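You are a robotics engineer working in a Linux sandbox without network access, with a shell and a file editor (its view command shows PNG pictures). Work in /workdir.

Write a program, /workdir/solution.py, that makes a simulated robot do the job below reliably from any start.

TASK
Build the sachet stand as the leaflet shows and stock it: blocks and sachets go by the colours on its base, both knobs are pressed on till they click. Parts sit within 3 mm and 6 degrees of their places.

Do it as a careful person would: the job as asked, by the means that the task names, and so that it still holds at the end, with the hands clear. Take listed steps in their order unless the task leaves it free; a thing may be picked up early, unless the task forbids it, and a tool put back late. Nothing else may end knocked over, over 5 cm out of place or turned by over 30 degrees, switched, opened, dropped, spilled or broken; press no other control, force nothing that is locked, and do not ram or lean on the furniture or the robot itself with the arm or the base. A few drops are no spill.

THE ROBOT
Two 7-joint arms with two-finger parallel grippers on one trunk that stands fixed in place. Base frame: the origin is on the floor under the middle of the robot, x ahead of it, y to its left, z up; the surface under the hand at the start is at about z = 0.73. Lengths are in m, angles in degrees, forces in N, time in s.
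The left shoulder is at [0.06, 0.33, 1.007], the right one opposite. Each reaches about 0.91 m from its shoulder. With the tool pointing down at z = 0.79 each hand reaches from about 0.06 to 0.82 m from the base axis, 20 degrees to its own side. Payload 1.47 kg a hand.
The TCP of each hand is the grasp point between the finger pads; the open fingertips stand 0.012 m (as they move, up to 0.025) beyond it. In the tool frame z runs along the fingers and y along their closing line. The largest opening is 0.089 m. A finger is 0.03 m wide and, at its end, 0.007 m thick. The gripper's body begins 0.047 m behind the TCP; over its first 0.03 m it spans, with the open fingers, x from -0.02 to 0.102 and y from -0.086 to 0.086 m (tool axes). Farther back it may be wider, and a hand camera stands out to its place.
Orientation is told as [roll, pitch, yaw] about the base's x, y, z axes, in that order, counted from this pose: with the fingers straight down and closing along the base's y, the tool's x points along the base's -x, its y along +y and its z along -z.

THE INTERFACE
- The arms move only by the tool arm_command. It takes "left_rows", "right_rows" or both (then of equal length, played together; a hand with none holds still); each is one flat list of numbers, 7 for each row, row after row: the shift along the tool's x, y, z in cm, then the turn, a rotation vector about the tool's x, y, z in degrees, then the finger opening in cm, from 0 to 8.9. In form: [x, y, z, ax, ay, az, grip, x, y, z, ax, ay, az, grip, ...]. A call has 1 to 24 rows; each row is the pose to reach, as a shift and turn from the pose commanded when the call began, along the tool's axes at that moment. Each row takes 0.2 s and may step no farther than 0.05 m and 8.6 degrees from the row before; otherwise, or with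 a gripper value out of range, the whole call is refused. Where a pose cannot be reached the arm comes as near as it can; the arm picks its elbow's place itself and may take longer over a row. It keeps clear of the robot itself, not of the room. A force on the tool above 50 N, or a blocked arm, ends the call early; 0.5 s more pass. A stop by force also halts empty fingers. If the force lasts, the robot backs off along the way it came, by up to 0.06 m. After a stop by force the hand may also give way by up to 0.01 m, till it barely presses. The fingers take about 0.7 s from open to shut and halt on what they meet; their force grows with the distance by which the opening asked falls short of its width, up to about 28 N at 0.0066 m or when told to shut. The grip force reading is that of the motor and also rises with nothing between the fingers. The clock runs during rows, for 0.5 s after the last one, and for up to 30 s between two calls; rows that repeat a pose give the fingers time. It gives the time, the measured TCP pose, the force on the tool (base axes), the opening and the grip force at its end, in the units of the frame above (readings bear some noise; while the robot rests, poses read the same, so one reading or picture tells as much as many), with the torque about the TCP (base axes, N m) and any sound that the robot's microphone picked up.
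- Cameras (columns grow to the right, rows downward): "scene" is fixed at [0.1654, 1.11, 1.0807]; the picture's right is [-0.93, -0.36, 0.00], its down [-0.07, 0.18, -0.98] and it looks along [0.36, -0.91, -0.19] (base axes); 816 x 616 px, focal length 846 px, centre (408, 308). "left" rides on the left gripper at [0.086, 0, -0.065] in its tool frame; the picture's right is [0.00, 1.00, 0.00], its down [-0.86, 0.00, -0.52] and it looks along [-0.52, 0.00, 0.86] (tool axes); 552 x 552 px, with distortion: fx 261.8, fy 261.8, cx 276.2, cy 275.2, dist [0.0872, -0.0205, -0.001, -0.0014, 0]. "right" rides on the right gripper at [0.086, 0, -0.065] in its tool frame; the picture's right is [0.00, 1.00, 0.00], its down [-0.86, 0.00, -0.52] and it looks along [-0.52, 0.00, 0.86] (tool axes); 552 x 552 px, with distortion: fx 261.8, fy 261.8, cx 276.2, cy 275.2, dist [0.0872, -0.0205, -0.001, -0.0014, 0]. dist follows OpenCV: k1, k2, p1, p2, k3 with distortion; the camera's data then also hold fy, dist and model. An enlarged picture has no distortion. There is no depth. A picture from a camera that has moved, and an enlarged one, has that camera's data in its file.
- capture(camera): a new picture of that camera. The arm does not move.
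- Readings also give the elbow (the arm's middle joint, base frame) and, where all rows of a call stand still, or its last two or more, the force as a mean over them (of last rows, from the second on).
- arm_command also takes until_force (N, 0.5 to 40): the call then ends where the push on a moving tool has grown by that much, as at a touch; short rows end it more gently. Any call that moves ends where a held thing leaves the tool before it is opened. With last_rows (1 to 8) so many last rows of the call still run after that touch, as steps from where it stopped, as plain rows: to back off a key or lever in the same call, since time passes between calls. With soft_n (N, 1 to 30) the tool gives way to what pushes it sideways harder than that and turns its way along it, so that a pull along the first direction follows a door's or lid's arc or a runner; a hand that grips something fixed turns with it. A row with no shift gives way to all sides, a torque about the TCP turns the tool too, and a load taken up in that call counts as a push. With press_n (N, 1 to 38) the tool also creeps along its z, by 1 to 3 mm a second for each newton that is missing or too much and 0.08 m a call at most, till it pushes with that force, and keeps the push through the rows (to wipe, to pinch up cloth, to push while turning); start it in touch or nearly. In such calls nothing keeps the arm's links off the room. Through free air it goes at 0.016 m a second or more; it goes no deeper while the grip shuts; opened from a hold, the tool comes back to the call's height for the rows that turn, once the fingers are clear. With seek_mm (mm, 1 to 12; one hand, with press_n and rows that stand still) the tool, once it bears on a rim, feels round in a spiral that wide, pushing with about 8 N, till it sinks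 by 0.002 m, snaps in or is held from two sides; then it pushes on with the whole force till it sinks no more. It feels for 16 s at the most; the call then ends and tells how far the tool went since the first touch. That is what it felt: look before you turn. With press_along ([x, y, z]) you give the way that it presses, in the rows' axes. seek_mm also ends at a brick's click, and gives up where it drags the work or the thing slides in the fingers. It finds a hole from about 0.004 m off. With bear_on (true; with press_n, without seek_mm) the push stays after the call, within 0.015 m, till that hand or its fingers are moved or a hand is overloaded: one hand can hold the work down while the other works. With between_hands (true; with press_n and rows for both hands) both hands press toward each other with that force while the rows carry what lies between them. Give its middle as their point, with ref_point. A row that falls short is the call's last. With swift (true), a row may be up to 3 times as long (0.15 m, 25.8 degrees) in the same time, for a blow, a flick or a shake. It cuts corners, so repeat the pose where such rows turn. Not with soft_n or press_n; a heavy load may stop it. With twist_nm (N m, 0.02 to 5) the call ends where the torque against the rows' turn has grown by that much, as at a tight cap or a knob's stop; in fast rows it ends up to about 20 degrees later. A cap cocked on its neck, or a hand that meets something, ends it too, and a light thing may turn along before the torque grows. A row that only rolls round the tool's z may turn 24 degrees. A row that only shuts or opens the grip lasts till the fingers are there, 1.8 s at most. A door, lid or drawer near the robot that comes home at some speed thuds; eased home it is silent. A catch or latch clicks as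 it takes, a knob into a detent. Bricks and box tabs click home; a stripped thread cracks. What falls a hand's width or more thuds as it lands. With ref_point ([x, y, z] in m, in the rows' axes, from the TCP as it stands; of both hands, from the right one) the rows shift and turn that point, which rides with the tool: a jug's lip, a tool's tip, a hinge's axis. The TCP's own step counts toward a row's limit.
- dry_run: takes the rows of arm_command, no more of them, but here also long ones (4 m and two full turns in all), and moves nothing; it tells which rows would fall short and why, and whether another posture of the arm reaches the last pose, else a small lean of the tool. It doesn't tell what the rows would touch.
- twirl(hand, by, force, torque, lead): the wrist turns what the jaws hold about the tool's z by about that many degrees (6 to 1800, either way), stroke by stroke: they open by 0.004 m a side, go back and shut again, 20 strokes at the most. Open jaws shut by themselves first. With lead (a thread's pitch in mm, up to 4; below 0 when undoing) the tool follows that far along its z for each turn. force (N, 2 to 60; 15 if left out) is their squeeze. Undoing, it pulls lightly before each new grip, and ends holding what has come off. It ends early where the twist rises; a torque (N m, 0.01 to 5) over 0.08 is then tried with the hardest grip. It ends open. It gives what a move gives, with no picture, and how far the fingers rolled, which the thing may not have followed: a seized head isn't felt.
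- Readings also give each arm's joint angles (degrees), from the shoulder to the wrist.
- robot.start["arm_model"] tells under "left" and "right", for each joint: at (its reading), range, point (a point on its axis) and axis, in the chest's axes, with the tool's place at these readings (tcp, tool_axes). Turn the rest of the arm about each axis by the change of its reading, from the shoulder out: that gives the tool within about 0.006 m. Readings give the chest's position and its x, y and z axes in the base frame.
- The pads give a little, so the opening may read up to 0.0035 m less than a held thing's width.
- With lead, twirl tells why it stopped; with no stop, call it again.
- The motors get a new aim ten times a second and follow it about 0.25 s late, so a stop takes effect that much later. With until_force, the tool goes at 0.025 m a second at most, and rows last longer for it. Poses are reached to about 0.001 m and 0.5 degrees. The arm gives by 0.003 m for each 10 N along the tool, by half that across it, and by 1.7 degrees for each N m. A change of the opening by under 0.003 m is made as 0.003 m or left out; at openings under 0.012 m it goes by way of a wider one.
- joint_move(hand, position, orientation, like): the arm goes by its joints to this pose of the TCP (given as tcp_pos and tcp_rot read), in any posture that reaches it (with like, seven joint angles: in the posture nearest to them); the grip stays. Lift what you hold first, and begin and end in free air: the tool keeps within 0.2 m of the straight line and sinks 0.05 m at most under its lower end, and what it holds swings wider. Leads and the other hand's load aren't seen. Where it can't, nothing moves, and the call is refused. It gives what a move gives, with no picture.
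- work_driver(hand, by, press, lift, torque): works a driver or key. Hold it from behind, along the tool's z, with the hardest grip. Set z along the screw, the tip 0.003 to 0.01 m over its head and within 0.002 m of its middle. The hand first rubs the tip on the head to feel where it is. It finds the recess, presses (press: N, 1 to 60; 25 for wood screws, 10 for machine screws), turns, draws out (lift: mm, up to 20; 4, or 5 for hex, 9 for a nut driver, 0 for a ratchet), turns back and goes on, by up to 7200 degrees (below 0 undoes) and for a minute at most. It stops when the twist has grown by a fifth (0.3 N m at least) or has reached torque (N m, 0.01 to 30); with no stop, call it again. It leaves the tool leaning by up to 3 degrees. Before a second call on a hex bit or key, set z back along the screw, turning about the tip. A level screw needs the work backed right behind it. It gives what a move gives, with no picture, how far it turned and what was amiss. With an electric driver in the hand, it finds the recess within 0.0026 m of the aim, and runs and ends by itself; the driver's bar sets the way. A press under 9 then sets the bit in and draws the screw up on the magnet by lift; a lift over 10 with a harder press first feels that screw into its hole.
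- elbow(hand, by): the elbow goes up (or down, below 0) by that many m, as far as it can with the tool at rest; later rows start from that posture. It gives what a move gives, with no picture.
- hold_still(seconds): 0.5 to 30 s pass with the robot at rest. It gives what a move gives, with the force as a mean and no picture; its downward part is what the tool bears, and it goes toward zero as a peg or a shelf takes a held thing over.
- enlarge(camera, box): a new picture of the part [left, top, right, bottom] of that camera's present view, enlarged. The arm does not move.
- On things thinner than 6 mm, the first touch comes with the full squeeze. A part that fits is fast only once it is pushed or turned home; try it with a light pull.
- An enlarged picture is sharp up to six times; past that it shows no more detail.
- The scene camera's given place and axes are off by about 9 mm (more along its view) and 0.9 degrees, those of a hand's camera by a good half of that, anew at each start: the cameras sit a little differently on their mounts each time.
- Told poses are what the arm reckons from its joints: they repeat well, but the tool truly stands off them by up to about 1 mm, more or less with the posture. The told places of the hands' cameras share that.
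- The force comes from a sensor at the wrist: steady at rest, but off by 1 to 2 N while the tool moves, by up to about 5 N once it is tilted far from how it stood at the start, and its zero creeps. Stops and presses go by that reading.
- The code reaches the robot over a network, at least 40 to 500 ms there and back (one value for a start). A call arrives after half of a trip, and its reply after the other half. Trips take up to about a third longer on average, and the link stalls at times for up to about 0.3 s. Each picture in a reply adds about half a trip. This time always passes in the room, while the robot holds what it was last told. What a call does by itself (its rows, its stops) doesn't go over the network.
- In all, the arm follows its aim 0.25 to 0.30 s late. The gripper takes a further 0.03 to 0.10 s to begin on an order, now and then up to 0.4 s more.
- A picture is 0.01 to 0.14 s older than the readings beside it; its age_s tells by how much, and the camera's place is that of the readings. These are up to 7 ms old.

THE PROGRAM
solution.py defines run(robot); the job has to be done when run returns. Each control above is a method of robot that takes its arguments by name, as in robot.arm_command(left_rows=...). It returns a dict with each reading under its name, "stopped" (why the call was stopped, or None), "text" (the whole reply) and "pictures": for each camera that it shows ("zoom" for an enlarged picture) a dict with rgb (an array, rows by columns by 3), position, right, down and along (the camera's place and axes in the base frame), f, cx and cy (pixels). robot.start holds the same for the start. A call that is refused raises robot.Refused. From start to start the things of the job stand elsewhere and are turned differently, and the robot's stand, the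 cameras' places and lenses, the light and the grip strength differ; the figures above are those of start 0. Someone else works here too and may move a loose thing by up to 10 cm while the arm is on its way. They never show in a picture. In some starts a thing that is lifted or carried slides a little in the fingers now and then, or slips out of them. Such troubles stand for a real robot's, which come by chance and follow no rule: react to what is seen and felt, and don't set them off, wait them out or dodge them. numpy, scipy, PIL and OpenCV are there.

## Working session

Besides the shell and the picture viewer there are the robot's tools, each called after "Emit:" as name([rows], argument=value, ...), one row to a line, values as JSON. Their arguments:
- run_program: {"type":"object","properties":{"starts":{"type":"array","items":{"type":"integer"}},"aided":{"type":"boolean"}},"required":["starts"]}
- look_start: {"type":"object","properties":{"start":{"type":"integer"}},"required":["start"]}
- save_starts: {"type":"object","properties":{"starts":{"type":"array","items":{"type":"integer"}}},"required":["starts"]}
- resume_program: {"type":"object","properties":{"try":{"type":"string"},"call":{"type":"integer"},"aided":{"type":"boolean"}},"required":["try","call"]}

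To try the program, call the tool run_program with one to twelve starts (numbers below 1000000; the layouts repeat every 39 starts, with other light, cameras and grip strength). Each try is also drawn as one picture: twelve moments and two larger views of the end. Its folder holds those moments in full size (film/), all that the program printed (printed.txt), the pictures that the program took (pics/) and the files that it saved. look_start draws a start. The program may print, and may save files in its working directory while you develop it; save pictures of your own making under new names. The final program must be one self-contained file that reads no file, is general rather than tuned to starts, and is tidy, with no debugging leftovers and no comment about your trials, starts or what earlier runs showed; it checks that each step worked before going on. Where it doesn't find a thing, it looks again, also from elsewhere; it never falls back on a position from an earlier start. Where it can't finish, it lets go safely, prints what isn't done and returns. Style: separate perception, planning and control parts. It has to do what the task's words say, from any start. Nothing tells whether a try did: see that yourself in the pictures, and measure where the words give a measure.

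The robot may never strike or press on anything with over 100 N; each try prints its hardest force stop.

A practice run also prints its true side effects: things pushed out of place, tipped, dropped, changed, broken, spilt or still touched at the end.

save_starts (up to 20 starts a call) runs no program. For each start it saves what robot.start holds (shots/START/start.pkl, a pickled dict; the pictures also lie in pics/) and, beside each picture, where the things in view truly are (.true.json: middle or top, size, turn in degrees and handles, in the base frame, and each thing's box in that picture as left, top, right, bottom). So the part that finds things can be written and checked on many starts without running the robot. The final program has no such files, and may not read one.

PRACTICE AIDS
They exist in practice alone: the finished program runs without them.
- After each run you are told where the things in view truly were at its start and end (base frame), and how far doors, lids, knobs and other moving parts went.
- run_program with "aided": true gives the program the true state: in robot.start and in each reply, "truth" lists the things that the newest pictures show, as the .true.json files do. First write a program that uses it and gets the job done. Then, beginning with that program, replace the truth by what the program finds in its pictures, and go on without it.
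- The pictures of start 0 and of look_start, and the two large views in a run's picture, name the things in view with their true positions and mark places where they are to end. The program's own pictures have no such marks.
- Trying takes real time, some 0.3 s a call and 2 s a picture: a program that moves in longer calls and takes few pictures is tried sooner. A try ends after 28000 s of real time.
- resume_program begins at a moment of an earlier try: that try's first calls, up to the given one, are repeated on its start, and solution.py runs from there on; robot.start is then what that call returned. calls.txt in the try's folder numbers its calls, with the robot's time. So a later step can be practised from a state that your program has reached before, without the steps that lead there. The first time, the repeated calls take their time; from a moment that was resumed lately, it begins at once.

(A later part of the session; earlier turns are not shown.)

```bash
cd /workdir; cat src/80_crew.py src/85_handling.py
```

```text
# ----------------------------------------------------------------------------
# Control, part 2: both hands move through the scene and look at it.
# ----------------------------------------------------------------------------

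HIGH = 1050.0
KIT = [(PLATE_RACK, None, 1), (SACHET_RACK, None, 1), *((BLOCK, c, 1) for c in COLOURS), (BAR, None, 1), (KNOB, None, 2)]
LOOKOUTS = [(x, y) for x in (520, 740) for y in (0, 240, -240)]


class Crew:
    def __init__(self, robot):
        readings = dict(robot.start)
        self.hands = left, right = [Hand(robot, side, readings) for side in ("left", "right")]
        left.partner, right.partner = right, left
        self.scene = Scene()

    def room_for(self, hand):
        return Room(self.scene.without(hand.load) + [hand.partner.body()])

    def way(self, hand, goal):
        return route(hand.arm, self.room_for(hand), hand.pieces, hand.T, hand.joints, goal)

    def travel(self, hand, goal):
        """Take the hand to goal over everything; an empty hand also gets an easy posture."""
        path, easy = self.way(hand, goal), hand.arm.easy_posture(goal, 5)
        if easy is not None and (path is None or not hand.load and np.abs(hand.arm.follow(hand.joints, path)[0] - easy).max() > 60):
            self.unwind(hand, goal)
            path = self.way(hand, goal)
        if path is None:
            raise Trouble(f"the {hand.side} arm has no free way")
        hand.drift.T = np.eye(4)
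        hand.go(*path, rest=1)

    def unwind(self, hand, goal):
        """Rise, and swing into an easy posture over goal."""
        height = CEILING if hand.load else HIGH
        start, end = (hand.arm.pulled_in(raised(T, max(0.0, height - T[2, 3])), 30) for T in (hand.T, goal))
        if hand.T[2, 3] < height - 10:
            hand.move(start)
        joints = hand.arm.easy_posture(end, 5)
        if joints is not None:
            self.swing(hand, joints)

    def swing(self, hand, joints, splits=2):
        """Take the arm into that posture, in halves if the robot refuses the whole.  Tells whether it got there."""
        postures = np.linspace(hand.joints, joints, 13)
        return hand.swing(joints) or (
            splits and self.room_for(hand).free(hand.pieces, [hand.arm.forward(p)[0] for p in postures], 30, 60)
            and all(self.swing(hand, posture, splits - 1) for posture in postures[6::6]))

    def stand_by(self, hand):
        if gap(hand.T, hand.berth)[0] > 25:
            self.travel(hand, hand.berth)
        hand.open()

    def look(self, hand, points=None, drift=None):
        """A list with the hand's view, enlarged around the points if any are given."""
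        picture = hand.picture(points)
        if picture is None:
            return []
        view = View(picture, hand.mount, drift)
        hand.sync(view)
        view.screens = [hand.body(camera=False), hand.partner.body()]
        return [view]

    def look_twice(self, hand, *regions):
        """Views of each region from the working hand and from the other, which also shows the whole stand."""
        stand, other = apply(self.scene.base.world, box(-130, 130, -60, 60, 0, 100)), hand.partner
        views = self.look(other, np.vstack([stand, *regions]), other.drift)
        for k, points in enumerate(regions):
            views += self.look(hand, points, hand.drift)
            views += self.look(other, points, other.drift) if k or len(regions) == 1 else []
        return views

    def look_around(self, x, y):
        """Whole and enlarged views of a place on the table from several sides."""
        hand, views = min(self.hands, key=lambda h: (bool(h.load), -y * outward(h.arm))), []
        self.stand_by(hand.partner)
        for options in ring_poses(hand.arm, x, y):
            for T in options:
                with contextlib.suppress(Trouble):
                    self.travel(hand, T)
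                    hand.open()
                    views += self.look(hand) + self.look(hand, circle(x, y, 170, TABLE + 20))
                    break
        return views

    def lookouts(self, near):
        """Yield sets of views of the table, beginning near that place."""
        for place in [near, *sorted(LOOKOUTS, key=lambda p: np.hypot(p[0] - near[0], p[1] - near[1]))]:
            yield self.look_around(*place)

    def moor(self):
        """Give each hand its place beside the stand."""
        for hand in self.hands:
            hand.berth = watch_pose(hand.arm, self.scene.base)

    def search(self, thing):
        """Find a lost thing again, looking on from place to place while there is doubt."""
        best = (-np.inf, False, None)
        for views in self.lookouts(thing.middle[:2]):
            best = _, sure, T = max([best, *self.scene.finds(views, thing)], key=lambda find: find[0])
            if sure:
                break
        if T is None:
            raise Stuck(f"the {thing} is not to be found")
        self.scene.restore(thing, T)
        if thing is self.scene.base:
            self.moor()

    def find(self, views, kind, colour=None):
        """Add a part that stands on the table to the scene, looking from elsewhere if the views do not show it."""
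        if not any(self.scene.identify(some, kind, colour) for some in itertools.chain([views], self.lookouts((620, 0)))):
            raise Stuck(f"the {kind.name} is not to be found")

    def survey(self):
        """Calibrate the cameras on the base and find all parts.  Returns the colours of the base's dots."""
        scene, views = self.scene, []
        for hand in self.hands:
            hand.berth = overhead(hand.arm, 620, 200 * outward(hand.arm))
            self.unwind(hand, hand.berth)
        for hand in self.hands:
            views += self.look(hand)
        if not any(scene.identify([view], BASE) for view in views):
            self.find(views, BASE)
        above, around = list(views), []
        self.moor()
        self.stand_by(self.hands[1])
        for hand in self.hands:
            for k, T in enumerate([*calibration_poses(hand.arm, scene.base), hand.berth]):
                self.travel(hand, T)
                around += self.look(hand) + self.look(hand, apply(scene.base.T, 1.1 * BASE.shape.corners))
                above += around[-2:-1] if k == 1 else []
        if not scene.calibrate(views + around):
            raise Stuck("the cameras do not agree on the base")
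        for kind, colour, count in KIT:
            for _ in range(count):
                self.find(above, kind, colour)
        leaflet = find_leaflet(above, scene.base)
        scene.scenery += [leaflet] if leaflet else []
        scene.bare = bare_table(above, scene.things)
        return self.read_colours(views + around)

    def read_colours(self, views):
        """Tell the colours of the sachets and of the dots, looking closer while they do not add up."""
        scene = self.scene
        for _ in range(4):
            for sachet in scene.all(SACHET):
                sachet.colour = scene.read_colour(views, sachet) or sachet.colour
            dots = scene.read_dots(views)
            if any(len(scene.all(SACHET, colour)) != 2 for colour in COLOURS):
                views = views + self.look_around(*scene.all(SACHET_RACK)[0].middle[:2])
            elif set(dots) != set(COLOURS):
                views = views + self.look_around(*scene.base.middle[:2])
            else:
                return dots
        raise Stuck("the colours cannot be told apart")
# ----------------------------------------------------------------------------
# Control, part 3: taking, passing, fitting and pressing a part.
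# ----------------------------------------------------------------------------

class Fitter(Crew):
    def close_on(self, hand, grasp, T, feel=False):
        """Reach for the part at T and shut the fingers.  Tells whether they hold it; if not they have backed off.

        With feel, the fingertips first feel for what the part lies on, and then rise by what they grow in shutting.
        """
        opening, goal = hand.opening, T @ grasp.T
        if not hand.move(T @ grasp.backed_off(grasp.bite + 8), goal, step=5, until_force=7) or gap(hand.T, goal)[0] < 2:
            if feel:
                growth = fingertip(grasp.width) - fingertip(opening)
                hand.move(goal @ shift(z=growth + 3), step=0.8, until_force=3)
                hand.move(hand.aim @ shift(z=-max(growth - 1, 0)))
            hand.grip(grasp.shut)
            if hand.holds and -4.5 < hand.width - grasp.width < 3:
                return True
            hand.grip(opening)
        hand.move(T @ grasp.backed_off(grasp.bite + 14), step=10)
        return False

    def pick(self, thing, plan):
        hand, grasp, site = plan.hand, plan.grasp, plan.sites[0]
        self.stand_by(hand.partner)
        hand.opening = site.fingers(grasp)[1]
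        tipped = inv(taken_at(thing)) @ site.T
        self.travel(hand, hand.arm.pulled_in(site.T @ grasp.backed_off(grasp.bite + 55), 8))
        for back in (grasp.bite + 14, 0):
            around = apply(thing.world, box(*np.c_[thing.shape.low - 12, thing.shape.high + 12].ravel()))
            if not self.scene.locate(self.look(hand, around), thing, 8 if back and not thing.parent else 3):
                thing.chain[-1].lost = not seen(thing.chain[-1])
                thing.missed_at += (thing.middle,) * (thing.parent is None)
                raise Lost(thing, "is not where it was")
            if back:
                hand.go(taken_at(thing) @ tipped @ grasp.backed_off(back), step=20, rest=1)
        if not self.close_on(hand, grasp, taken_at(thing) @ tipped, grasp.bite < 6):
            raise Lost(thing, "was not between the fingers")
        hand.take(thing, grasp)
        if hand.move(raised(hand.aim, site.rise), step=5, until_force=15):
            self.withdraw(hand, site.fingers(grasp)[1])
            raise Lost(thing, "is caught")

    def withdraw(self, hand, opening, by=12):
        """Open the fingers and draw them off the part."""
        bite, thing = hand.taken.bite, hand.let_go()
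        hand.grip(opening)
        hand.move(hand.aim @ shift(z=-bite - by), step=10, rest=1)
        return thing

    def hand_over(self, giver, taken, T):
        """Pass the load to the other hand, with the part at T."""
        taker, thing = giver.partner, giver.load
        self.stand_by(taker)
        self.travel(giver, giver.arm.pulled_in(shift(y=200 * outward(giver.arm)) @ giver.pose_for(T), 20))
        taker.opening = taken.opened(14)
        self.travel(taker, T @ taken.backed_off(taken.bite + 50))
        self.travel(giver, giver.pose_for(T))
        for back in (taken.bite + 14, 0):
            views = self.look(taker, thing.corners) + self.look(giver, thing.corners, giver.drift)
            if not self.scene.gauge(views, thing):
                raise Trouble(f"the {thing} has turned in the fingers")
            if elbow_room(giver.grasp, taken) < 0.5:
                raise Trouble(f"the {thing} has slid in the fingers")
            if back:
                taker.go(thing.world @ taken.backed_off(back), step=20, rest=1)
        if not self.close_on(taker, taken, thing.world):
            raise Trouble(f"the {taker.side} hand did not get hold of the {thing}")
        self.withdraw(giver, giver.taken.opened(14), 50)
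        taker.take(thing, taken)
        self.stand_by(giver)

    def set_down(self, plan):
        """Stand the held part on the table."""
        hand, site = plan.hand, plan.sites[0]
        self.stand_by(hand.partner)
        self.travel(hand, hand.pose_for(raised(site.T, HOVER)))
        hand.move(hand.pose_for(raised(site.T, 8)), step=4, until_force=4)
        hand.move(hand.pose_for(raised(site.T, -4)), step=1, until_force=4)
        self.withdraw(hand, site.fingers(plan.grasp)[1]).attach(None, site.T)

    def put_away(self, hand):
        """Lower the held part onto a free place, however it hangs, and let go."""
        self.stand_by(hand.partner)
        options = [raised(T, 40) for T in itertools.islice(resting_poses(self.scene, hand), 24)]
        if options:
            self.travel(hand, next((T for T in options if self.way(hand, T)), options[0]))
        hand.move(raised(hand.aim, TABLE + 5 - hand.aim[2, 3]), step=3, until_force=4)
        self.withdraw(hand, FULLY_OPEN, 40).lost = True

    def measure(self, hand, step, close):
        """Look at the held part and its seat with both cameras.  Returns the seat, turned like the part."""
        thing, base = hand.load, self.scene.base
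        seat = step.seat(base)
        whole = np.vstack([thing.corners, apply(seat, step.contacts)])
        spots = [apply(seat, point + box(-22, 22, -22, 22, -12, 25)) for point in step.contacts]
        spots = [np.vstack(spots)] if step.span < 50 else spots
        shows = self.scene.measure(self.look_twice(hand, whole, *(spots if close else ())), thing)
        hand.check_load()
        if not seen(base, 0.35):
            raise Lost(base, "is not where it was")
        if not shows:
            raise Trouble(f"the {thing} has turned in the fingers")
        seat = step.seat(base)
        return seat @ step.nearest_turn(seat, thing.world)

    def lower(self, hand, seat, top, bottom):
        """Bring the held part down on its seat till it bears.  Returns how high above the seat it is then."""
        heights, kind = [top], hand.load.kind
        while heights[-1] > bottom:
            heights.append(max(bottom, heights[-1] - (3.5 if bottom + 10 < heights[-1] < kind.entry - 3 else 1.0)))
        hand.move(*(hand.pose_for(raised(seat, h)) for h in heights), until_force=4 if kind is SACHET else 5)
        return (inv(seat) @ hand.load.world)[2, 3]

    def insert(self, step, plan):
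        """Bring the held part over its seat and into it, and let go."""
        hand, kind, site = plan.hand, step.kind, plan.sites[0]
        _, opening, drop = site.fingers(plan.grasp)
        self.stand_by(hand.partner)
        self.travel(hand, hover(hand, site))
        seat = self.measure(hand, step, False)
        if gap(plan.grasp.T, hand.grasp.T)[1] > 7:
            raise Trouble(f"the {hand.load} has turned in the fingers")
        hand.move(*(hand.pose_for(raised(seat, kind.entry + h)) for h in (12, 4.5)), step=5, rest=1, until_force=6)
        for offsets in step.trials():
            seat, height = self.measure(hand, step, True), kind.entry + 3.5
            for offset in offsets:
                height = self.lower(hand, seat @ shift(*offset), height - 0.5, drop or -3.5)
                if height < (7 if kind is KNOB else drop + 2):
                    return self.release(hand, step, opening)
            hand.go(*(hand.pose_for(raised(seat, kind.entry + h)) for h in (7, 4.5)), step=8, rest=1)
        hand.go(hand.pose_for(raised(seat, kind.entry + HOVER)), step=8)
        raise Trouble(f"the {hand.load} does not go in")

    def release(self, hand, step, opening):
        """Let go of the part on its seat, and see that it sits there."""
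        base, thing = self.scene.base, self.withdraw(hand, opening)
        seat = step.seat(base)
        step.releases += 1
        thing.attach(base, seat @ step.nearest_turn(seat, thing.world))
        shows = self.scene.inspect(self.look_twice(hand, thing.corners), hand.drift, thing)
        thing.attach(None)
        if not (shows and step.seated(base, thing)):
            raise Lost(thing, "does not sit right")

    def press_home(self, hand, knob):
        """Press a knob down with the shut fingertips.  Tells whether it clicked."""
        clicks = hand.clicks
        hand.grip(0)
        tips = apply(hand.drift.world, rectangle(0, 0, 14, 6, fingertip(0)))
        tip = tips[tips[:, 2] < tips[:, 2].min() + 1.5].mean(0)
        touch = shift(*(apply(knob.world, knob.shape.high[2] * UP) - tip)) @ hand.T
        hand.go(raised(touch, 12), raised(touch, 4), step=10)
        hand.move(raised(touch, -8), step=1, until_force=4)
        for force in (22, 30, 38):
            if hand.clicks == clicks:
                hand.press(force)
        hand.opening = 40.0
        hand.go(raised(touch, 8), raised(touch, 25), step=5, rest=1)
        self.scene.inspect(self.look_twice(hand, knob.corners), hand.drift, knob)
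        return hand.clicks > clicks
```

```bash
cd /workdir; cat src/90_task.py src/55_planning.py
```

```text
# ----------------------------------------------------------------------------
# The job: what to do next.
# ----------------------------------------------------------------------------

class Builder(Fitter):
    def __init__(self, robot):
        super().__init__(robot)
        self.steps, self.tried = [], []

    def outlook(self, thing, T):
        """What it will cost to fit the thing from T when its turn has come."""
        scene, kind, costs = self.scene, thing.kind, []
        for k, step in enumerate(self.steps):
            if step.takes(thing) and not step.thing:
                built = [Body(s.kind.shape, scene.base.T @ s.T) for s in self.steps[:k]]
                room = Room([b for b in scene.bodies if b in scene.scenery or not b.kind.grips] + built)
                plan = next(plans(self.hands, grasps(kind), [Site(room, T, lift_for(kind), Site.TAKING)],
                                  seats(room, kind, scene.base.T @ step.T)), None)
                costs.append(plan.cost if plan else np.inf)
        return max(costs)

    def stopovers(self, thing, below=np.inf):
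        """Sites on the table where the thing can stand and be fitted from at a cost below the given one."""
        room, sites, radius = Room(self.scene.without(thing)), [], np.linalg.norm(thing.shape.high[:2]) + 12
        for place in self.scene.free_places(thing, radius, (450, thing.middle[1]), 6) if thing.kind.stands else ():
            for yaw in (0, 90) if thing.kind is not KNOB and len(sites) < 8 else (0,) * (len(sites) < 24):
                cost = self.outlook(thing, place @ pose(yaw=yaw))
                sites += [Site(room, place @ pose(yaw=yaw + turn), 20, Site.LEAVING, cost / 2)
                          for turn in thing.kind.turns if cost < below]
        return sites

    def first_plan(self, thing, *sites, limit=FAIR, options=grasps):
        """The cheapest Plan that takes the thing from where it is to one of the sites, or None."""
        return next(plans(self.hands, options(thing.kind), sources(Room(self.scene.without(thing)), thing), *sites,
                          shunned=self.tried, limit=limit), None)

    def fetch_far_knob(self):
        """Pick up a knob that the finished frame would bar the way to.  Tells whether there was one."""
        for knob in sorted(self.scene.all(KNOB), key=lambda k: k.middle[0]):
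            cost = self.outlook(knob, knob.world)
            plan = self.first_plan(knob, self.stopovers(knob, cost - 2), limit=LAST_RESORT) if cost > 7 else None
            if plan:
                self.pick(knob, plan)
                return True
        return False

    def fetch(self, step, loose):
        """Pick up a part for the step: one that has fallen first, and by the simplest way that leads to its seat."""
        def goals(thing):
            return seats(Room(self.scene.without(thing)), step.kind, step.seat(self.scene.base))

        def by_handover(thing):
            room = Room(self.scene.without(thing))
            holds = plans(self.hands, grasps(step.kind), sources(room, thing), shunned=self.tried, limit=LAST_RESORT, varied=True)
            best = Passing(room, self.hands, step.kind, goals(thing)).best(holds)
            return best and best[0]

        ways = (lambda thing: self.first_plan(thing, goals(thing)),
                lambda thing: self.first_plan(thing, self.stopovers(thing)),
                by_handover,
                lambda thing: self.first_plan(thing, goals(thing), limit=LAST_RESORT),
                lambda thing: self.first_plan(thing, limit=LAST_RESORT, options=makeshift_grasps))
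        for things, way in itertools.product(([t for t in loose if t.parent is None], [t for t in loose if t.parent]), ways):
            options = [(plan, thing) for thing in things if (plan := way(thing))]
            if options:
                plan, thing = min(options, key=lambda option: option[0].cost)
                self.tried.append((plan.hand, plan.grasp.T))
                return self.pick(thing, plan)
        step.dead_ends += 1
        if step.dead_ends > 2:
            raise Stuck(f"no hand can fetch the {step}")
        raise Lost(loose[0], "seems to be out of reach")

    def deliver(self, hand, step):
        """Fit the held part if this hold allows it; otherwise get a better hold."""
        thing, grasp = hand.load, hand.grasp
        room = Room(self.scene.without(thing))
        goals = seats(room, step.kind, step.seat(self.scene.base)) if step.takes(thing) else []
        direct = list(plans([hand], [grasp], goals, limit=LAST_RESORT))
        fair = [plan for plan in direct if plan.cost < FAIR]
        if fair:
            return self.insert(step, next((p for p in fair if self.way(hand, hover(hand, p.sites[0]))), fair[0]))
        stopover = next(plans([hand], [grasp], self.stopovers(thing), limit=LAST_RESORT), None)
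        if stopover:
            return self.set_down(stopover)
        handover = goals and Passing(room, self.hands, step.kind, goals).best([Plan(hand, grasp, (), 0.0)])
        if handover:
            return self.hand_over(hand, *handover[1:])
        return self.insert(step, direct[0]) if direct else self.put_away(hand)

    def fasten(self, step):
        """Press the step's knob home, with the hand that has set it on if that is still there."""
        knob = step.thing
        hand = min(self.hands, key=lambda h: gap(h.T, knob.world)[0])
        if gap(hand.T, knob.world)[0] > 80:
            plan = self.first_plan(knob, limit=LAST_RESORT)
            if plan is None:
                raise Stuck("no hand can press the knob")
            hand = plan.hand
            self.stand_by(hand.partner)
            self.travel(hand, knob.world @ plan.grasp.backed_off(plan.grasp.bite + 14))
        step.presses += 1
        step.done = self.press_home(hand, knob) or step.presses == 3
        if step.presses == 3:
            print("a knob is pressed on, but no click was heard")

    def advance(self, step):
        """Do the next thing that the step calls for."""
        base = self.scene.base
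        lost = next((t for t in self.scene.things if t.lost), None)
        holder = next((hand for hand in self.hands if hand.load), None)
        loose = [t for t in self.scene.things if step.takes(t) and t.parent is not base]
        seated = next((t for t in loose if step.seated(base, t)), None)
        if lost:
            self.search(lost)
        elif holder and holder.setbacks >= 3:
            self.put_away(holder)
        elif holder:
            self.deliver(holder, step)
        elif step.thing:
            self.fasten(step)
        elif seated:
            step.accept(base, seated)
        elif not (step is self.steps[len(POCKETS)] and self.fetch_far_knob()):
            self.fetch(step, loose)

    def carry_out(self, step):
        self.tried = []
        for _ in range(40):
            try:
                self.advance(step)
            except Trouble as trouble:
                print(trouble)
                for hand in self.hands:
                    hand.setbacks += 1
            if step.done:
                return print(f"fitted: {step}")
        raise Stuck(f"the {step} will not be fitted")

    def build(self):
        self.steps = self.steps or leaflet_steps(self.survey())
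        for step in self.steps:
            if not step.done:
                self.carry_out(step)

    def stand_clear(self):
        """Let go of what is still held, and take both hands away from the work."""
        for hand in self.hands:
            for _ in range(3):
                with contextlib.suppress(Trouble):
                    if hand.load:
                        self.put_away(hand)
                    self.stand_by(hand)
                    break


def run(robot):
    builder = Builder(robot)
    try:
        builder.build()
    except (Stuck, Trouble, robot.Refused) as reason:
        left = ", ".join(str(step) for step in builder.steps if not step.done)
        print(f"Stopped: {reason}.  Not done: {left or 'the whole stand'}.")
    builder.stand_clear()
# ----------------------------------------------------------------------------
# Planning, part 2: free room and routes.
# ----------------------------------------------------------------------------

ARM_RADIUS = 60.0
HOVER = 25.0
CEILING = 1130.0
SIDESTEPS = [shift()] + [pose(yaw=a) @ shift(6) @ pose(yaw=-a) for a in range(0, 360, 45)]


class Room:
    """The table and the bodies on it as they stand now, for measuring clearances."""

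    def __init__(self, bodies):
        self.bodies = list(bodies)
        self.backs = [inv(b.world) for b in self.bodies]
        self.bounds = np.array([(b.corners.min(0), b.corners.max(0)) for b in self.bodies]).reshape(-1, 2, 3)

    def clearance(self, shape, T, limit):
        """How far the shape at T keeps from the bodies, up to limit."""
        corners = apply(T, shape.corners)
        near = ((self.bounds[:, 0] < corners.max(0) + limit) & (self.bounds[:, 1] > corners.min(0) - limit)).all(1)
        for k in np.flatnonzero(near):
            other, relative = self.bodies[k].shape, self.backs[k] @ T
            limit = other.nearest(apply(relative, shape.wire), limit)
            limit = shape.nearest(apply(inv(relative), other.wire), limit) if limit > 0 else limit
            if limit <= 0:
                break
        return limit

    def buries(self, point):
        """Whether the point lies within one of the bodies."""
        return any(b.shape.distance(apply(back, [point]))[0] < 0 for b, back in zip(self.bodies, self.backs))

    def spares(self, arm, T):
        """Whether the wrist and the forearm keep off everything with the tool at T."""
        points = arm.forearm(T)
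        return points[:, 2].min() > TABLE + ARM_RADIUS and all(
            body.shape.nearest(apply(back, points), ARM_RADIUS) >= ARM_RADIUS
            for body, back, (_, high) in zip(self.bodies, self.backs, self.bounds)
            if high[2] + ARM_RADIUS > points[:, 2].min())

    def leeway(self, pieces, T, limit, floor=1.0):
        """How far the pieces (shape, pose in the tool) keep from the bodies with the tool at T, up to limit."""
        for shape, offset in pieces:
            if apply(T @ offset, shape.corners)[:, 2].min() < TABLE + floor:
                return -np.inf
            limit = self.clearance(shape, T @ offset, limit)
        return limit

    def free(self, pieces, poses, margin, floor=1.0):
        return all(self.leeway(pieces, T, margin, floor) >= margin for T in poses)


def line(A, B, step=12.0):
    length, angle = gap(A, B)
    count = int(max(length / step, angle / 8)) + 1
    return [blend(A, B, k / count) for k in range(1, count + 1)]


def sweep(A, B, turn):
    """Poses from A to B that turn about the vertical by turn, so that an upright load stays upright."""
    unturned = pose(yaw=-turn) @ B
    count = int(max(np.linalg.norm(B[:3, 3] - A[:3, 3]) / 30, (abs(turn) + gap(A, unturned)[1]) / 8)) + 1
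    poses = []
    for s in np.arange(1, count + 1) / count:
        T = pose(yaw=s * turn) @ blend(A, unturned, s)
        T[:3, 3] = (1 - s) * A[:3, 3] + s * B[:3, 3]
        poses.append(T)
    return poses


def climb(arm, room, pieces, T):
    """Poses that rise from T as far as they can, and shy away from what they pass."""
    poses, least = [T], room.leeway(pieces, T, 3.0, -3.0) - 0.5
    while T[2, 3] < CEILING:
        above, best = arm.pulled_in(raised(T, 12), min(25.0, arm.spare_reach(T) + 4)), -np.inf
        for aside in SIDESTEPS:
            leeway = room.leeway(pieces, aside @ above, 8.0, -3.0)
            if leeway > best + 0.5:
                T, best = aside @ above, leeway
            if best > 7.5:
                break
        if best < least:
            break
        poses.append(T)
    return poses


def thinned(poses):
    """The path without the poses that lie straight between their neighbours."""
    kept = [poses[0]]
    for T, after in zip(poses[1:], poses[2:]):
        if unit(T[:3, 3] - kept[-1][:3, 3]) @ unit(after[:3, 3] - T[:3, 3]) < 0.995:
            kept.append(T)
    return kept + poses[1:][-1:]


def route(arm, room, pieces, start, joints, goal):
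    """A path of tool poses that rises, crosses over everything and comes down to goal; or None."""
    R = goal[:3, :3] @ start[:3, :3].T
    turn = np.degrees(np.arctan2(R[1, 0] - R[0, 1], R[0, 0] + R[1, 1]))
    climbs = [climb(arm, room, pieces, T) for T in (start, goal)]
    for margin, way in itertools.product((22, 10), (turn, turn - np.copysign(360, turn))):
        for level in np.arange(min(start[2, 3], goal[2, 3]), CEILING + 20, 24.0):
            up, down = (poses[:1 + sum(T[2, 3] < level for T in poses[1:])] for poses in climbs)
            across = [arm.pulled_in(T, 25) for T in sweep(up[-1], down[-1], way)[:-1]]
            probes = across[len(across) // 2:] + across[:len(across) // 2] + [up[-1], down[-1]]
            if room.free(pieces, probes, margin, 2 * margin) and all(room.spares(arm, T) for T in across):
                path = thinned(up)[1:] + across + thinned(down[::-1])
                if arm.follow(joints, path)[1] > 4:
                    return path
                break
    return None
```

```bash
cd /workdir; cat src/56_grasps.py
```

```text
# ----------------------------------------------------------------------------
# Planning, part 3: how to hold a part, and how to pass it from hand to hand.
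# ----------------------------------------------------------------------------

FAIR, LAST_RESORT = 14.0, 40.0
MEETING_PLACES = ((430, 0, 1030), (480, 0, 1100))


class Grasp:
    """A way to hold a part: the tool's pose in the part's frame, and what speaks against it."""

    def __init__(self, kind, T, width, bite, cost=0.0, style=None):
        self.kind, self.T, self.width, self.bite, self.cost, self.style = kind, T, width, bite, cost, style

    def possible(self):
        """Whether the part fits under the gripper's body, between its links and between its open pads."""
        part = Room([Body(self.kind.shape, np.eye(4))])
        return all(part.clearance(gripper_shape(self.width + 8, pads), self.T, least) >= least
                   for pads, least in ((False, 5.9), (True, 1.5)))

    @property
    def pinch(self):
        """The frame, in the tool's, about which the part turns if it slips."""
        return shift(z=fingertip(self.width) - min(self.bite, 16) / 2)

    @property
    def shut(self):
        """The opening to ask for: a sachet's edges bear only a light squeeze."""
        return self.width - 4 if self.kind is SACHET and self.width > 10 else 0

    def backed_off(self, by):
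        return self.T @ shift(z=-by)

    def opened(self, by):
        return min(self.width + by, FULLY_OPEN)


def pinched_section(shape, middle, axis, width, plane):
    """The points, in the plane midway between the pads, at which the pads would both bear."""
    reach = np.ceil(shape.radius) + 30
    cells = middle + np.mgrid[-reach:reach, -reach:reach].reshape(2, -1).T @ plane
    cells = cells[((cells > shape.low - 0.1) & (cells < shape.high + 0.1)).all(1)]
    inner = width / 2 - 1 if width > 10 else 0
    return cells[np.all([(shape.distance(cells + side * inner * axis) < 0.05)
                         & (shape.distance(cells + side * (width / 2 + 1.5) * axis) > 0) for side in (1, -1)], axis=0)]


def blind(kind, T):
    """Whether the hand's camera sees neither end of a rail that is held at T."""
    x = apply(inv(T), kind.shape.corners)[:, 0]
    return kind is RAIL and x.min() < -50 and x.max() > 105


@functools.lru_cache(maxsize=None)
def grasps(kind):
    shape, found = kind.shape, []
    for axis, width, asides, bites, *height in kind.grips:
        axis = np.array(axis)
        top = np.array(ACROSS) if axis[2] else UP
        side = np.cross(top, axis)
        section = pinched_section(shape, np.array([0, 0, *(height or shape.middle[2:])]), axis, width, [side, top])
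        centre = section.mean(0)
        angles = range(0, 360, 15) if axis[2] else [*range(-60, 65, 5), *range(75, 300, 15)]
        for angle, aside in itertools.product(np.radians(angles), {sign * a for a in asides for sign in (1, -1)}):
            z = np.sin(angle) * side - np.cos(angle) * top
            x = np.cross(axis, z)
            strip = section[np.abs((section - centre) @ x - aside) < 15] - centre
            for bite in bites if len(strip) else ():
                tip = (strip @ z).min() + bite
                held = strip[(strip @ z < tip) & (strip @ z > tip - 40)]
                cost = 250 / len(held) + abs(held.mean(0) @ side) / 25 + 3 / bite
                for sign in (1, -1) if abs(held.mean(0) @ x - aside) < 11.5 else ():
                    T = shift(*(centre + aside * x + (tip - fingertip(width)) * z))
                    T[:3, :3] = np.c_[sign * x, sign * axis, z]
                    style = (width, bite, aside, round(angle / 0.5))
                    found.append(Grasp(kind, T, width, bite, cost + 1.5 * blind(kind, T), style))
    return found


def skewed(grasp, angle):
    """The grasp tipped about one fingertip, so that the other reaches deeper."""
    tip = shift(0, -np.copysign(grasp.width / 2, angle), fingertip(grasp.width))
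    return Grasp(grasp.kind, grasp.T @ tip @ pose(roll=angle) @ inv(tip), grasp.width, grasp.bite, grasp.cost + abs(angle) / 10)


def makeshift_grasps(kind):
    """All grasps, and some that take a leaning part askew or barely reach it."""
    edgewise = [g for g in grasps(kind) if g.width > 10 and g.bite < 10]
    return (grasps(kind) + [skewed(g, angle) for g in edgewise for angle in (-20, -10, 10, 20)]
            + [Grasp(kind, g.backed_off(2), g.width, g.bite - 2, g.cost + 3) for g in edgewise if g.bite < 4])


def strain(spare):
    """The cost of working with so little reach to spare."""
    return np.where(spare < 5, np.inf, (np.clip(70 - spare, 0, None) / 30) ** 2 + 25 / np.maximum(spare, 5))


class Site:
    """A pose at which a part is to be taken or let go, and which it leaves or reaches by rise, straight up or down."""

    TAKING = ((18, 0.0), (11, 0.4), (7, 1.5))
    LEAVING = ((12, 0.0), (7, 0.2))

    def __init__(self, room, T, rise, openings, cost=0.0, drops=(0,)):
        self.room, self.T, self.rise, self.openings, self.cost, self.drops = room, T, rise, openings, cost, drops
        self.fingers, self.arms = functools.cache(self.fingers), functools.cache(self.arms)

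    def estimate(self, hand, tools):
        """The cost of the tilt and of the stretch, for each of the tool's poses in the part's frame."""
        spare = np.minimum(*(hand.arm.spare_reach(raised(self.T, up) @ tools) for up in (0, self.rise)))
        tilt = np.degrees(np.arccos(np.clip(-(self.T @ tools)[..., 2, 2], -1, 1)))
        return np.where(tilt < 63, self.cost + (tilt / 31) ** 2 + strain(spare), np.inf)

    def squeeze(self, opening, poses):
        """The cost of passing close by the things around."""
        least = 6.0
        for T in poses:
            least = self.room.leeway([(gripper_shape(opening), np.eye(4))], T, least, 0.7)
            if least < 0.4:
                return np.inf
        return ((6 - least) / 4) ** 2

    def fingers(self, grasp):
        """The cost of finding room for the fingers, their best opening, and how far above the site they let go."""
        for drop in self.drops if grasp.possible else ():
            T = raised(self.T, drop)
            shut = self.squeeze(grasp.width, [raised(T, up) @ grasp.T for up in np.linspace(0, self.rise, 4)])
            way = [T @ grasp.backed_off(by) for by in np.linspace(0, grasp.bite + 12, 4)]
            best = (np.inf, 0)
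            for extra, cost in self.openings if np.isfinite(shut) else ():
                if best[0] > max(cost, shut):
                    best = min(best, (cost + max(shut, self.squeeze(grasp.opened(extra), way)), grasp.opened(extra)))
            if np.isfinite(best[0]):
                return best[0] + drop / 8, best[1], drop
        return np.inf, None, 0

    def arms(self, hand, grasp):
        """The cost of coming near the joints' ends; infinite where the arm cannot do it."""
        arm, T = hand.arm, self.T @ grasp.T
        partner = Room([Body(gripper_shape(FULLY_OPEN), hand.partner.berth)])
        if partner.clearance(gripper_shape(FULLY_OPEN), raised(T, 80), 40) < 40 or not self.room.spares(arm, T):
            return np.inf
        joints = arm.easy_posture(T)
        if joints is None or arm.follow(joints, [raised(T, self.rise)])[1] < 6:
            return np.inf
        return max(0.0, abs(joints[6]) - 110) / 40


def taken_at(thing):
    """The pose in which the closing fingers leave a part: one that leans in its rack is set upright."""
    return thing.world if thing.parent is None else upright(thing.world, thing.shape.high[2] - 15)


def lift_for(kind):
    return max(20.0, kind.entry + 4)


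def sources(room, thing):
    """The sites at which the thing may be taken; a sachet may be tipped a little in its slot."""
    tips = (0, -3, 3) if thing.kind is SACHET and thing.parent else (0,)
    return [Site(room, taken_at(thing) @ shift(z=26) @ pose(roll=tip) @ shift(z=-26), lift_for(thing.kind), Site.TAKING,
                 2.0 * bool(tip)) for tip in tips]


def seats(room, kind, T):
    """The sites at which a part may be let go on the stand; a rail slides the last bit by itself."""
    return [Site(room, T @ pose(yaw=turn), kind.entry + 8, Site.LEAVING, drops=(0, 3, 7) if kind is RAIL else (0,))
            for turn in kind.turns]


class Plan:
    """How one hand holds a part, and the sites at which it takes it or lets it go."""

    def __init__(self, hand, grasp, sites, cost):
        self.hand, self.grasp, self.sites, self.cost = hand, grasp, sites, cost


def plans(hands, options, *choices, shunned=(), limit=FAIR, varied=False):
    """Yield the Plans that hold a part in one of these ways at one site out of each choice, the cheapest first.

    The hands and orientations in shunned cost more; with varied, each hand comes with each style of grasp only once.
    """
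    tools, queue, styles = np.array([g.T for g in options]), [], set()
    for hand in hands:
        own = np.array([g.cost for g in options])
        for T in (T for other, T in shunned if other is hand):
            own += 1.5 * (np.einsum("nij,ij->n", tools[:, :3, :3], T[:3, :3]) > 2.9)
        estimates = {site: site.estimate(hand, tools) for choice in choices for site in choice}
        for sites in itertools.product(*choices):
            total = own + sum(estimates[site] for site in sites)
            queue += [(total[k], hand, options[k], sites) for k in np.flatnonzero(total < limit)]
    queue = [(cost, 0, k, *rest) for k, (cost, *rest) in enumerate(queue)]
    heapq.heapify(queue)
    while queue:
        cost, stage, k, hand, grasp, sites = heapq.heappop(queue)
        if varied and (hand, grasp.style) in styles:
            continue
        if stage == 2 * len(sites):
            styles.add((hand, grasp.style))
            yield Plan(hand, grasp, sites, cost)
            continue
        site = sites[stage % len(sites)]
        cost += site.fingers(grasp)[0] if stage < len(sites) else site.arms(hand, grasp)
        if cost < limit:
            heapq.heappush(queue, (cost, stage + 1, k, hand, grasp, sites))


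def elbow_room(given, taken):
    """How far the grippers keep apart, up to 8, while one hand comes and takes a part and the other goes."""
    least = 8.0
    for still, moving in ((given, taken), (taken, given)):
        other = Room([Body(gripper_shape(still.width), still.T)])
        for opening, by in [(moving.width, 0), *((moving.opened(14), by) for by in (0, 15, 40))]:
            least = other.clearance(gripper_shape(opening), moving.backed_off(by), least) if least > 0 else least
    return least


def takers(given, options):
    """Yield the options that leave the two grippers room, each with the cost of their closeness."""
    other, back = gripper_shape(given.width), inv(given.T)
    for start in range(0, len(options), 200):
        batch = options[start:start + 200]
        corners = np.array([apply(back @ g.T, np.resize(gripper_shape(g.width).corners, (96, 3))) for g in batch])
        apart = other.distances(corners.reshape(-1, 3), 2.0).reshape(len(batch), -1).min(1) >= 1.9
        for taken in itertools.compress(batch, apart):
            if taken.possible and (room := elbow_room(given, taken)) >= 1.9:
                yield taken, (8 - room) ** 2 / 12


def meetings(room, giver, given, taken):
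    """Yield poses of the part in mid-air at which both hands can hold it, each from its own side."""
    holds = {giver: given, giver.partner: taken}
    left, right = (holds[hand].T for hand in sorted(holds, key=lambda hand: -hand.arm.shoulder[1]))
    y = unit(apply(left, -200 * UP) - apply(right, -200 * UP))
    ahead = left[:3, 2] + right[:3, 2] + 0.01 * left[:3, 0] + 0.003 * left[:3, 1]
    x = unit(ahead - (ahead @ y) * y)
    between = shift(*(left[:3, 3] + right[:3, 3]) / 2)
    between[:3, :3] = np.c_[x, y, np.cross(x, y)]
    pitches = (60, 30, 90, 0) + ((120, -30, 150, -60, 180, -90, 210, -120) if np.linalg.norm(ahead) < 0.7 else ())
    for place, pitch in itertools.product(MEETING_PLACES, pitches):
        T = pose(place, pitch=pitch) @ inv(between)
        pieces = [(given.kind.shape, np.eye(4)), *((gripper_shape(g.width), g.T) for g in holds.values())]
        if room.free(pieces, [T], 40) and all(
                room.spares(hand.arm, T @ g.T) and hand.arm.easy_posture(T @ g.backed_off(by), 15) is not None
                for hand, g in holds.items() for by in (0, g.bite + 50)):
            yield T


class Passing:
    """Plans how a part gets to one of the goals by way of the other hand."""

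    def __init__(self, room, hands, kind, goals):
        self.room, self.goals = room, goals
        self.any = sorted(grasps(kind), key=lambda g: g.cost)
        own, tools = np.array([g.cost for g in self.any]), np.array([g.T for g in self.any])
        costs = {hand: own + np.min([site.estimate(hand, tools) for site in goals], axis=0) for hand in hands}
        self.final = {hand: [self.any[k] for k in np.argsort(cost) if cost[k] < FAIR] for hand, cost in costs.items()}

    def offers(self, giver, given, twice):
        """Yield (cost, the other hand's grasp, the meeting place); with twice that hand has to give the part back."""
        taker = giver.partner
        for taken, cost in itertools.islice(takers(given, self.any if twice else self.final[taker]), 8 if twice else 150):
            if twice:
                onward = next((taken.cost + back[0] for back in self.offers(taker, taken, False)), None)
            else:
                onward = next((plan.cost for plan in plans([taker], [taken], self.goals)), None)
            for T in itertools.islice(meetings(self.room, giver, given, taken), onward is not None):
                yield cost + onward, taken, T

    def best(self, holds):
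        """The best of the Plans to begin with, the other hand's grasp and the meeting place; or None."""
        holds = list(itertools.islice(holds, 150))
        for twice, count in ((False, 150), (True, 20)):
            least, best = np.inf, None
            for hold in holds[:count]:
                for cost, taken, T in itertools.islice(self.offers(hold.hand, hold.grasp, twice), 5 * (hold.cost + 1 < least)):
                    if hold.cost + cost < least:
                        least, best = hold.cost + cost, (hold, taken, T)
            if best:
                return best
        return None


def hover(hand, site):
    """The tool's pose with its load well above a seat."""
    return hand.arm.pulled_in(hand.pose_for(raised(site.T, hand.load.kind.entry + HOVER)), 8)


def resting_poses(scene, hand):
    """Yield tool poses that hold the load just over bare table, where it cannot topple off; the roomiest first."""
    thing, room = hand.load, Room(scene.without(hand.load))
    held = inv(hand.T) @ thing.world
    places = scene.free_places(thing, 45, (scene.base.middle[0] - 40, 120 * outward(hand.arm)), 20)
    for margin, place, turn in itertools.product((45, 15), places, range(0, 360, 45)):
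        T = tool_pose((0, 0, 0), heading(hand.T @ TOOL_DOWN) + turn)
        corners = apply(T @ held, thing.shape.corners)
        low, high = corners.min(0), corners.max(0)
        T = place @ shift(*-(low + high)[:2] / 2, 10 - low[2]) @ T
        fall = (high[2] - low[2] + 30) * (T @ held)[:2, 1]
        toppled = [shift(*share * fall) @ T @ held for share in (-1, -0.5, 0, 0.5, 1)]
        if (all(scene.over_bare_table(apply(X, thing.shape.corners)) for X in toppled)
                and room.free(hand.pieces, [T], margin) and hand.arm.easy_posture(T) is not None
                and (margin < 45 or room.free([(thing.shape, np.eye(4))], toppled[1:4], 15))):
            yield T
```

```bash
cd /workdir; cat src/70_control.py; cat dev/cl.py dev/rp.py
```

```text
# ----------------------------------------------------------------------------
# Control, part 1: one hand with its camera and its force sensor.
# ----------------------------------------------------------------------------

class Stuck(Exception):
    """The job cannot be finished."""


class Trouble(Exception):
    """A step did not go as planned."""


class Lost(Trouble):
    """A thing is not where it was believed to be, and has to be searched for."""

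    def __init__(self, thing, how):
        super().__init__(f"the {thing} {how}")
        thing.lost = True


class Hand:
    def __init__(self, robot, side, readings):
        self.robot, self.side, self.readings = robot, side, readings
        chest = shift(*(1000 * np.array(readings["chest position"])))
        chest[:3, :3] = np.array(readings["chest axes"]).T
        self.arm = Arm(readings["arm_model"][side], chest)
        self.mount, self.tool = Frame(), Frame()
        self.drift = Frame(parent=self.tool)
        self.hold, self.load, self.taken = Frame(parent=self.drift), None, None
        self.lens = View(readings["pictures"][side], self.mount)
        self.opening, self.clicks, self.setbacks = min(self.width, FULLY_OPEN), 0, 0
        self.partner = self.berth = None
        self.sync(self.lens)
        self.aim = self.T

    def read(self, name):
        return np.array(self.readings[f"{self.side}_{name}"], float)

    @property
    def told(self):
        roll, pitch, yaw = self.read("tcp_rot")
        return tool_pose(1000 * self.read("tcp_pos"), yaw, pitch, roll)

    @property
    def T(self):
        return self.tool.T

    @property
    def joints(self):
        return self.read("joint angles")

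    @property
    def width(self):
        return 1000 * float(self.read("grip_width"))

    def body(self, camera=True):
        return Body(gripper_shape(round(self.width), True, camera), self.drift.world)

    @property
    def pieces(self):
        """The shapes that move with the tool, and their poses in it."""
        pieces = [(gripper_shape(round(max(self.width, self.opening))), np.eye(4))]
        return pieces + ([(self.load.shape, self.hold.T @ self.load.T)] if self.load else [])

    def sync(self, view):
        """Take the tool's pose from the place of its camera."""
        self.tool.T = view.told.copy()
        self.offset = self.T[:3, 3] - self.told[:3, 3]

    def note(self, reply):
        self.readings.update(reply)
        self.clicks += any(sound in str(reply.get("heard", "")) for sound in ("snap", "click"))
        self.tool.T = shift(*self.offset) @ self.told

    def picture(self, points=None):
        """The whole picture, or the enlarged part of it around the points; None if these are out of view."""
        if points is None:
            return self.robot.capture(camera=self.side)["pictures"][self.side]
        self.lens.told = self.drift.world
        pixels = self.lens.project(points)
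        low, high = (pixels.min(0) - 6).clip(0, self.lens.size), (pixels.max(0) + 6).clip(0, self.lens.size)
        if (high - low).min() < 10:
            return None
        half = max((high - low).max() / 2, self.lens.size[0] / 12)
        middle = ((low + high) / 2).clip(half, self.lens.size - half)
        region = [int(round(v)) for v in (*(middle - half), *(middle + half))]
        return self.robot.enlarge(camera=self.side, box=region)["pictures"]["zoom"]

    def play(self, poses, **options):
        """One call that goes through the poses.  Returns why it ended early, or None."""
        rows = []
        for T in poses:
            v = untwist(inv(self.aim) @ T)
            rows += [*(v[:3] / 10), *v[3:], self.opening / 10]
        reply = self.robot.arm_command(**{f"{self.side}_rows": [float(v) for v in rows]}, **options)
        self.note(reply)
        early = reply["stopped"] or next((key for key in reply if "out of reach" in key), None)
        if early:
            passed = [blend(A, B, s) for A, B in zip([self.aim, *poses], poses) for s in (0.25, 0.5, 0.75, 1)]
            poses = [min(passed, key=lambda T: sum(gap(T, self.T)))]
        # The joints stick and slip about their aim, so only a share of a small miss is taken as lasting.
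        length, angle = gap(poses[-1], self.T)
        self.aim = blend(poses[-1], self.T, 0.3 if length < 1.3 and angle < 0.5 else 1.0)
        self.check_load()
        return early

    @property
    def holds(self):
        return self.read("grasp_force") > 0.5 if self.opening else self.width > 1.5

    def check_load(self):
        if self.load and not self.holds:
            raise Lost(self.let_go(), "slipped out of the fingers")

    def move(self, *path, step=35.0, rest=0, **options):
        """Go along straight lines through the poses.  Returns why it ended early, or None."""
        poses, T = [], self.aim
        for goal in path:
            length, angle = gap(T, goal)
            count = int(max(length / step, angle / 7.5) - 1e-6) + 1
            poses += [blend(T, goal, (k + 1) / count) for k in range(count)]
            T = goal
        poses += [T] * rest
        while poses:
            count = 1
            while count < min(24, len(poses)) and gap(self.aim, poses[count])[1] < 170:
                count += 1
            length, angle = gap(self.aim, poses[0])
            if length > 48 or angle > 8.4:
                poses.insert(0, blend(self.aim, poses[0], 1 / np.ceil(max(length / 35, angle / 7.5))))
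                continue
            early = self.play(poses[:count], **options)
            if early:
                return early
            poses = poses[count:]
        return None

    def go(self, *path, **options):
        early = self.move(*path, **options)
        if early:
            raise Trouble(f"the {self.side} arm did not get there ({early})")

    def press(self, force):
        """Push straight down for a moment."""
        self.play([self.aim] * 8, press_n=force, press_along=[float(v) for v in -self.T[2, :3]])

    def swing(self, joints):
        """Go by the joints into that posture.  Tells whether the robot did it."""
        goal = self.arm.forward(joints)[0]
        roll, pitch, yaw = Rotation.from_matrix((goal @ TOOL_DOWN)[:3, :3]).as_euler("xyz", degrees=True)
        try:
            self.note(self.robot.joint_move(
                hand=self.side, position=[float(v) / 1000 for v in goal[:3, 3] - self.offset],
                orientation=[float(roll), float(pitch), float(yaw)], like=[float(v) for v in joints]))
        except self.robot.Refused:
            return False
        self.aim = self.T
        self.check_load()
        return gap(self.T, goal)[0] < 10

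    def grip(self, opening):
        self.opening = float(np.clip(opening, 0, FULLY_OPEN))
        self.play([self.aim] * 2)

    def open(self):
        """Open empty fingers wide, out of the camera's way."""
        if self.opening < FULLY_OPEN and not self.load:
            self.grip(FULLY_OPEN)

    def take(self, thing, grasp):
        """Note that the thing now rides in the fingers."""
        self.load, self.taken, self.hold.T, self.setbacks = thing, grasp, grasp.pinch, 0
        thing.parent, thing.T = self.hold, inv(grasp.T @ grasp.pinch)

    def let_go(self):
        """Note that the held thing now stands by itself, and return it."""
        thing, self.load = self.load, None
        thing.attach(None)
        return thing

    @property
    def grasp(self):
        """How the load is held now, after any sliding."""
        grasp = Grasp(self.load.kind, inv(self.hold.T @ self.load.T), self.taken.width, self.taken.bite)
        grasp.possible = True
        return grasp

    def pose_for(self, T):
        """The tool pose that brings the held thing to T."""
        return T @ inv(self.drift.T @ self.hold.T @ self.load.T)
"""cl.py RUN CALL : show the edge cloud and the result of recover"""
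from rp import *
def show(run,n,out='tmp/m.png',go=True,top=5):
    sc,views,a,k,name=fitcase(run,n); th=a[0]; close=[v for v in views if v.focal[0]>300]
    others=sc.without(th); t=time.time(); pts,ways=edge_cloud(close,th.tint,others); print(len(close),'views; cloud',len(pts),'%.1fs'%(time.time()-t))
    tr=pickle.load(open(f'{rundir(run)}/fits/truth_{n:03d}.pkl','rb'))
    cand=[]; pl=Scene.plausible
    def spy(s,v,t,o):
        r=pl(s,v,t,o); cand.append((2*t.matched-t.seen,'%s %s sup %.2f seen %d res %.2f up %.2f %s'%(t.middle.round(),P(t.world).split('|')[1],t.support,t.seen,resemblance(v,t,o),right_way_up(v,t,o+[t]),r))); return r
    Scene.plausible=spy
    r=sc.recover(views,th) if go else None; print(r,P(th.world),th.middle,report(sc))
    Scene.plausible=pl
    for e,l in sorted(cand,key=lambda c:-c[0])[:top]: print('    ',e,l)
    ims=[]
    for v in close[:5]:
        im=np.clip(v.rgb*1.3,0,255).astype(np.uint8)
        if r:
            for p in v.project(apply(th.world,th.shape.points)): cv2.circle(im,(int(p[0]*8),int(p[1]*8)),6,(0,255,255),-1,cv2.LINE_AA,3)
        ims.append(im)
    im=(close[0].rgb*0.6).astype(np.uint8)
    for p,z in zip(close[0].project(pts),pts[:,2]):
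        c=cv2.applyColorMap(np.uint8([[np.clip((z-730)*2.5,0,255)]]),cv2.COLORMAP_JET)[0,0][::-1]
        cv2.circle(im,(int(p[0]*8),int(p[1]*8)),7,[int(x) for x in c],-1,cv2.LINE_AA,3)
    sheet(ims+[im],3,out); return sc,close,th,pts,ways
if __name__=='__main__':
    for n in sys.argv[2:]: show(sys.argv[1],int(n))
"""replay tools: from rp import *; sc,views,a,k=fitcase('011_start0',84)"""
from tools import *
exec(compile(open('/workdir/dev/dbg.py').read(),'dbg','exec'),globals())
P=_p; G_=_g; load_=_load; Thing.lost=False
def _recover(s,views,thing):
    r=s.finds(views,thing)
    if r: s.restore(thing,max(r,key=lambda f:f[0])[2])
    return bool(r)
Scene.recover=_recover
def rundir(r):
    r=str(r); return (glob.glob(f'/workdir/runs/{r}') or glob.glob(f'/workdir/runs/{int(r):03d}_*'))[0]
def fitcase(run,n,which=0):
    d=rundir(run); f=sorted(glob.glob(f'{d}/fits/fit_{n:03d}_*.pkl'))[which]
    sc,views,a,k=_load(f); _views(views,d); return sc,views,a,k,f.split('_')[-1][:-4]
def report(sc): return ' '.join('%s:%d/%.2f' % (str(b).replace(' ', '_'), b.seen, b.support) for b in sc.things if b.sought and b.seen)
if __name__=='__main__':
    ims=[]
    for n in sys.argv[2:]:
        sc,views,a,k,name=fitcase(sys.argv[1],int(n)); r=getattr(sc,name)(views,*a,**k); print(name,r,report(sc))
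        ims+=[overlay(v,sc.bodies,gain=1.3) for v in views]
    sheet(ims,min(3,len(ims)) if len(ims)!=4 else 2)
```

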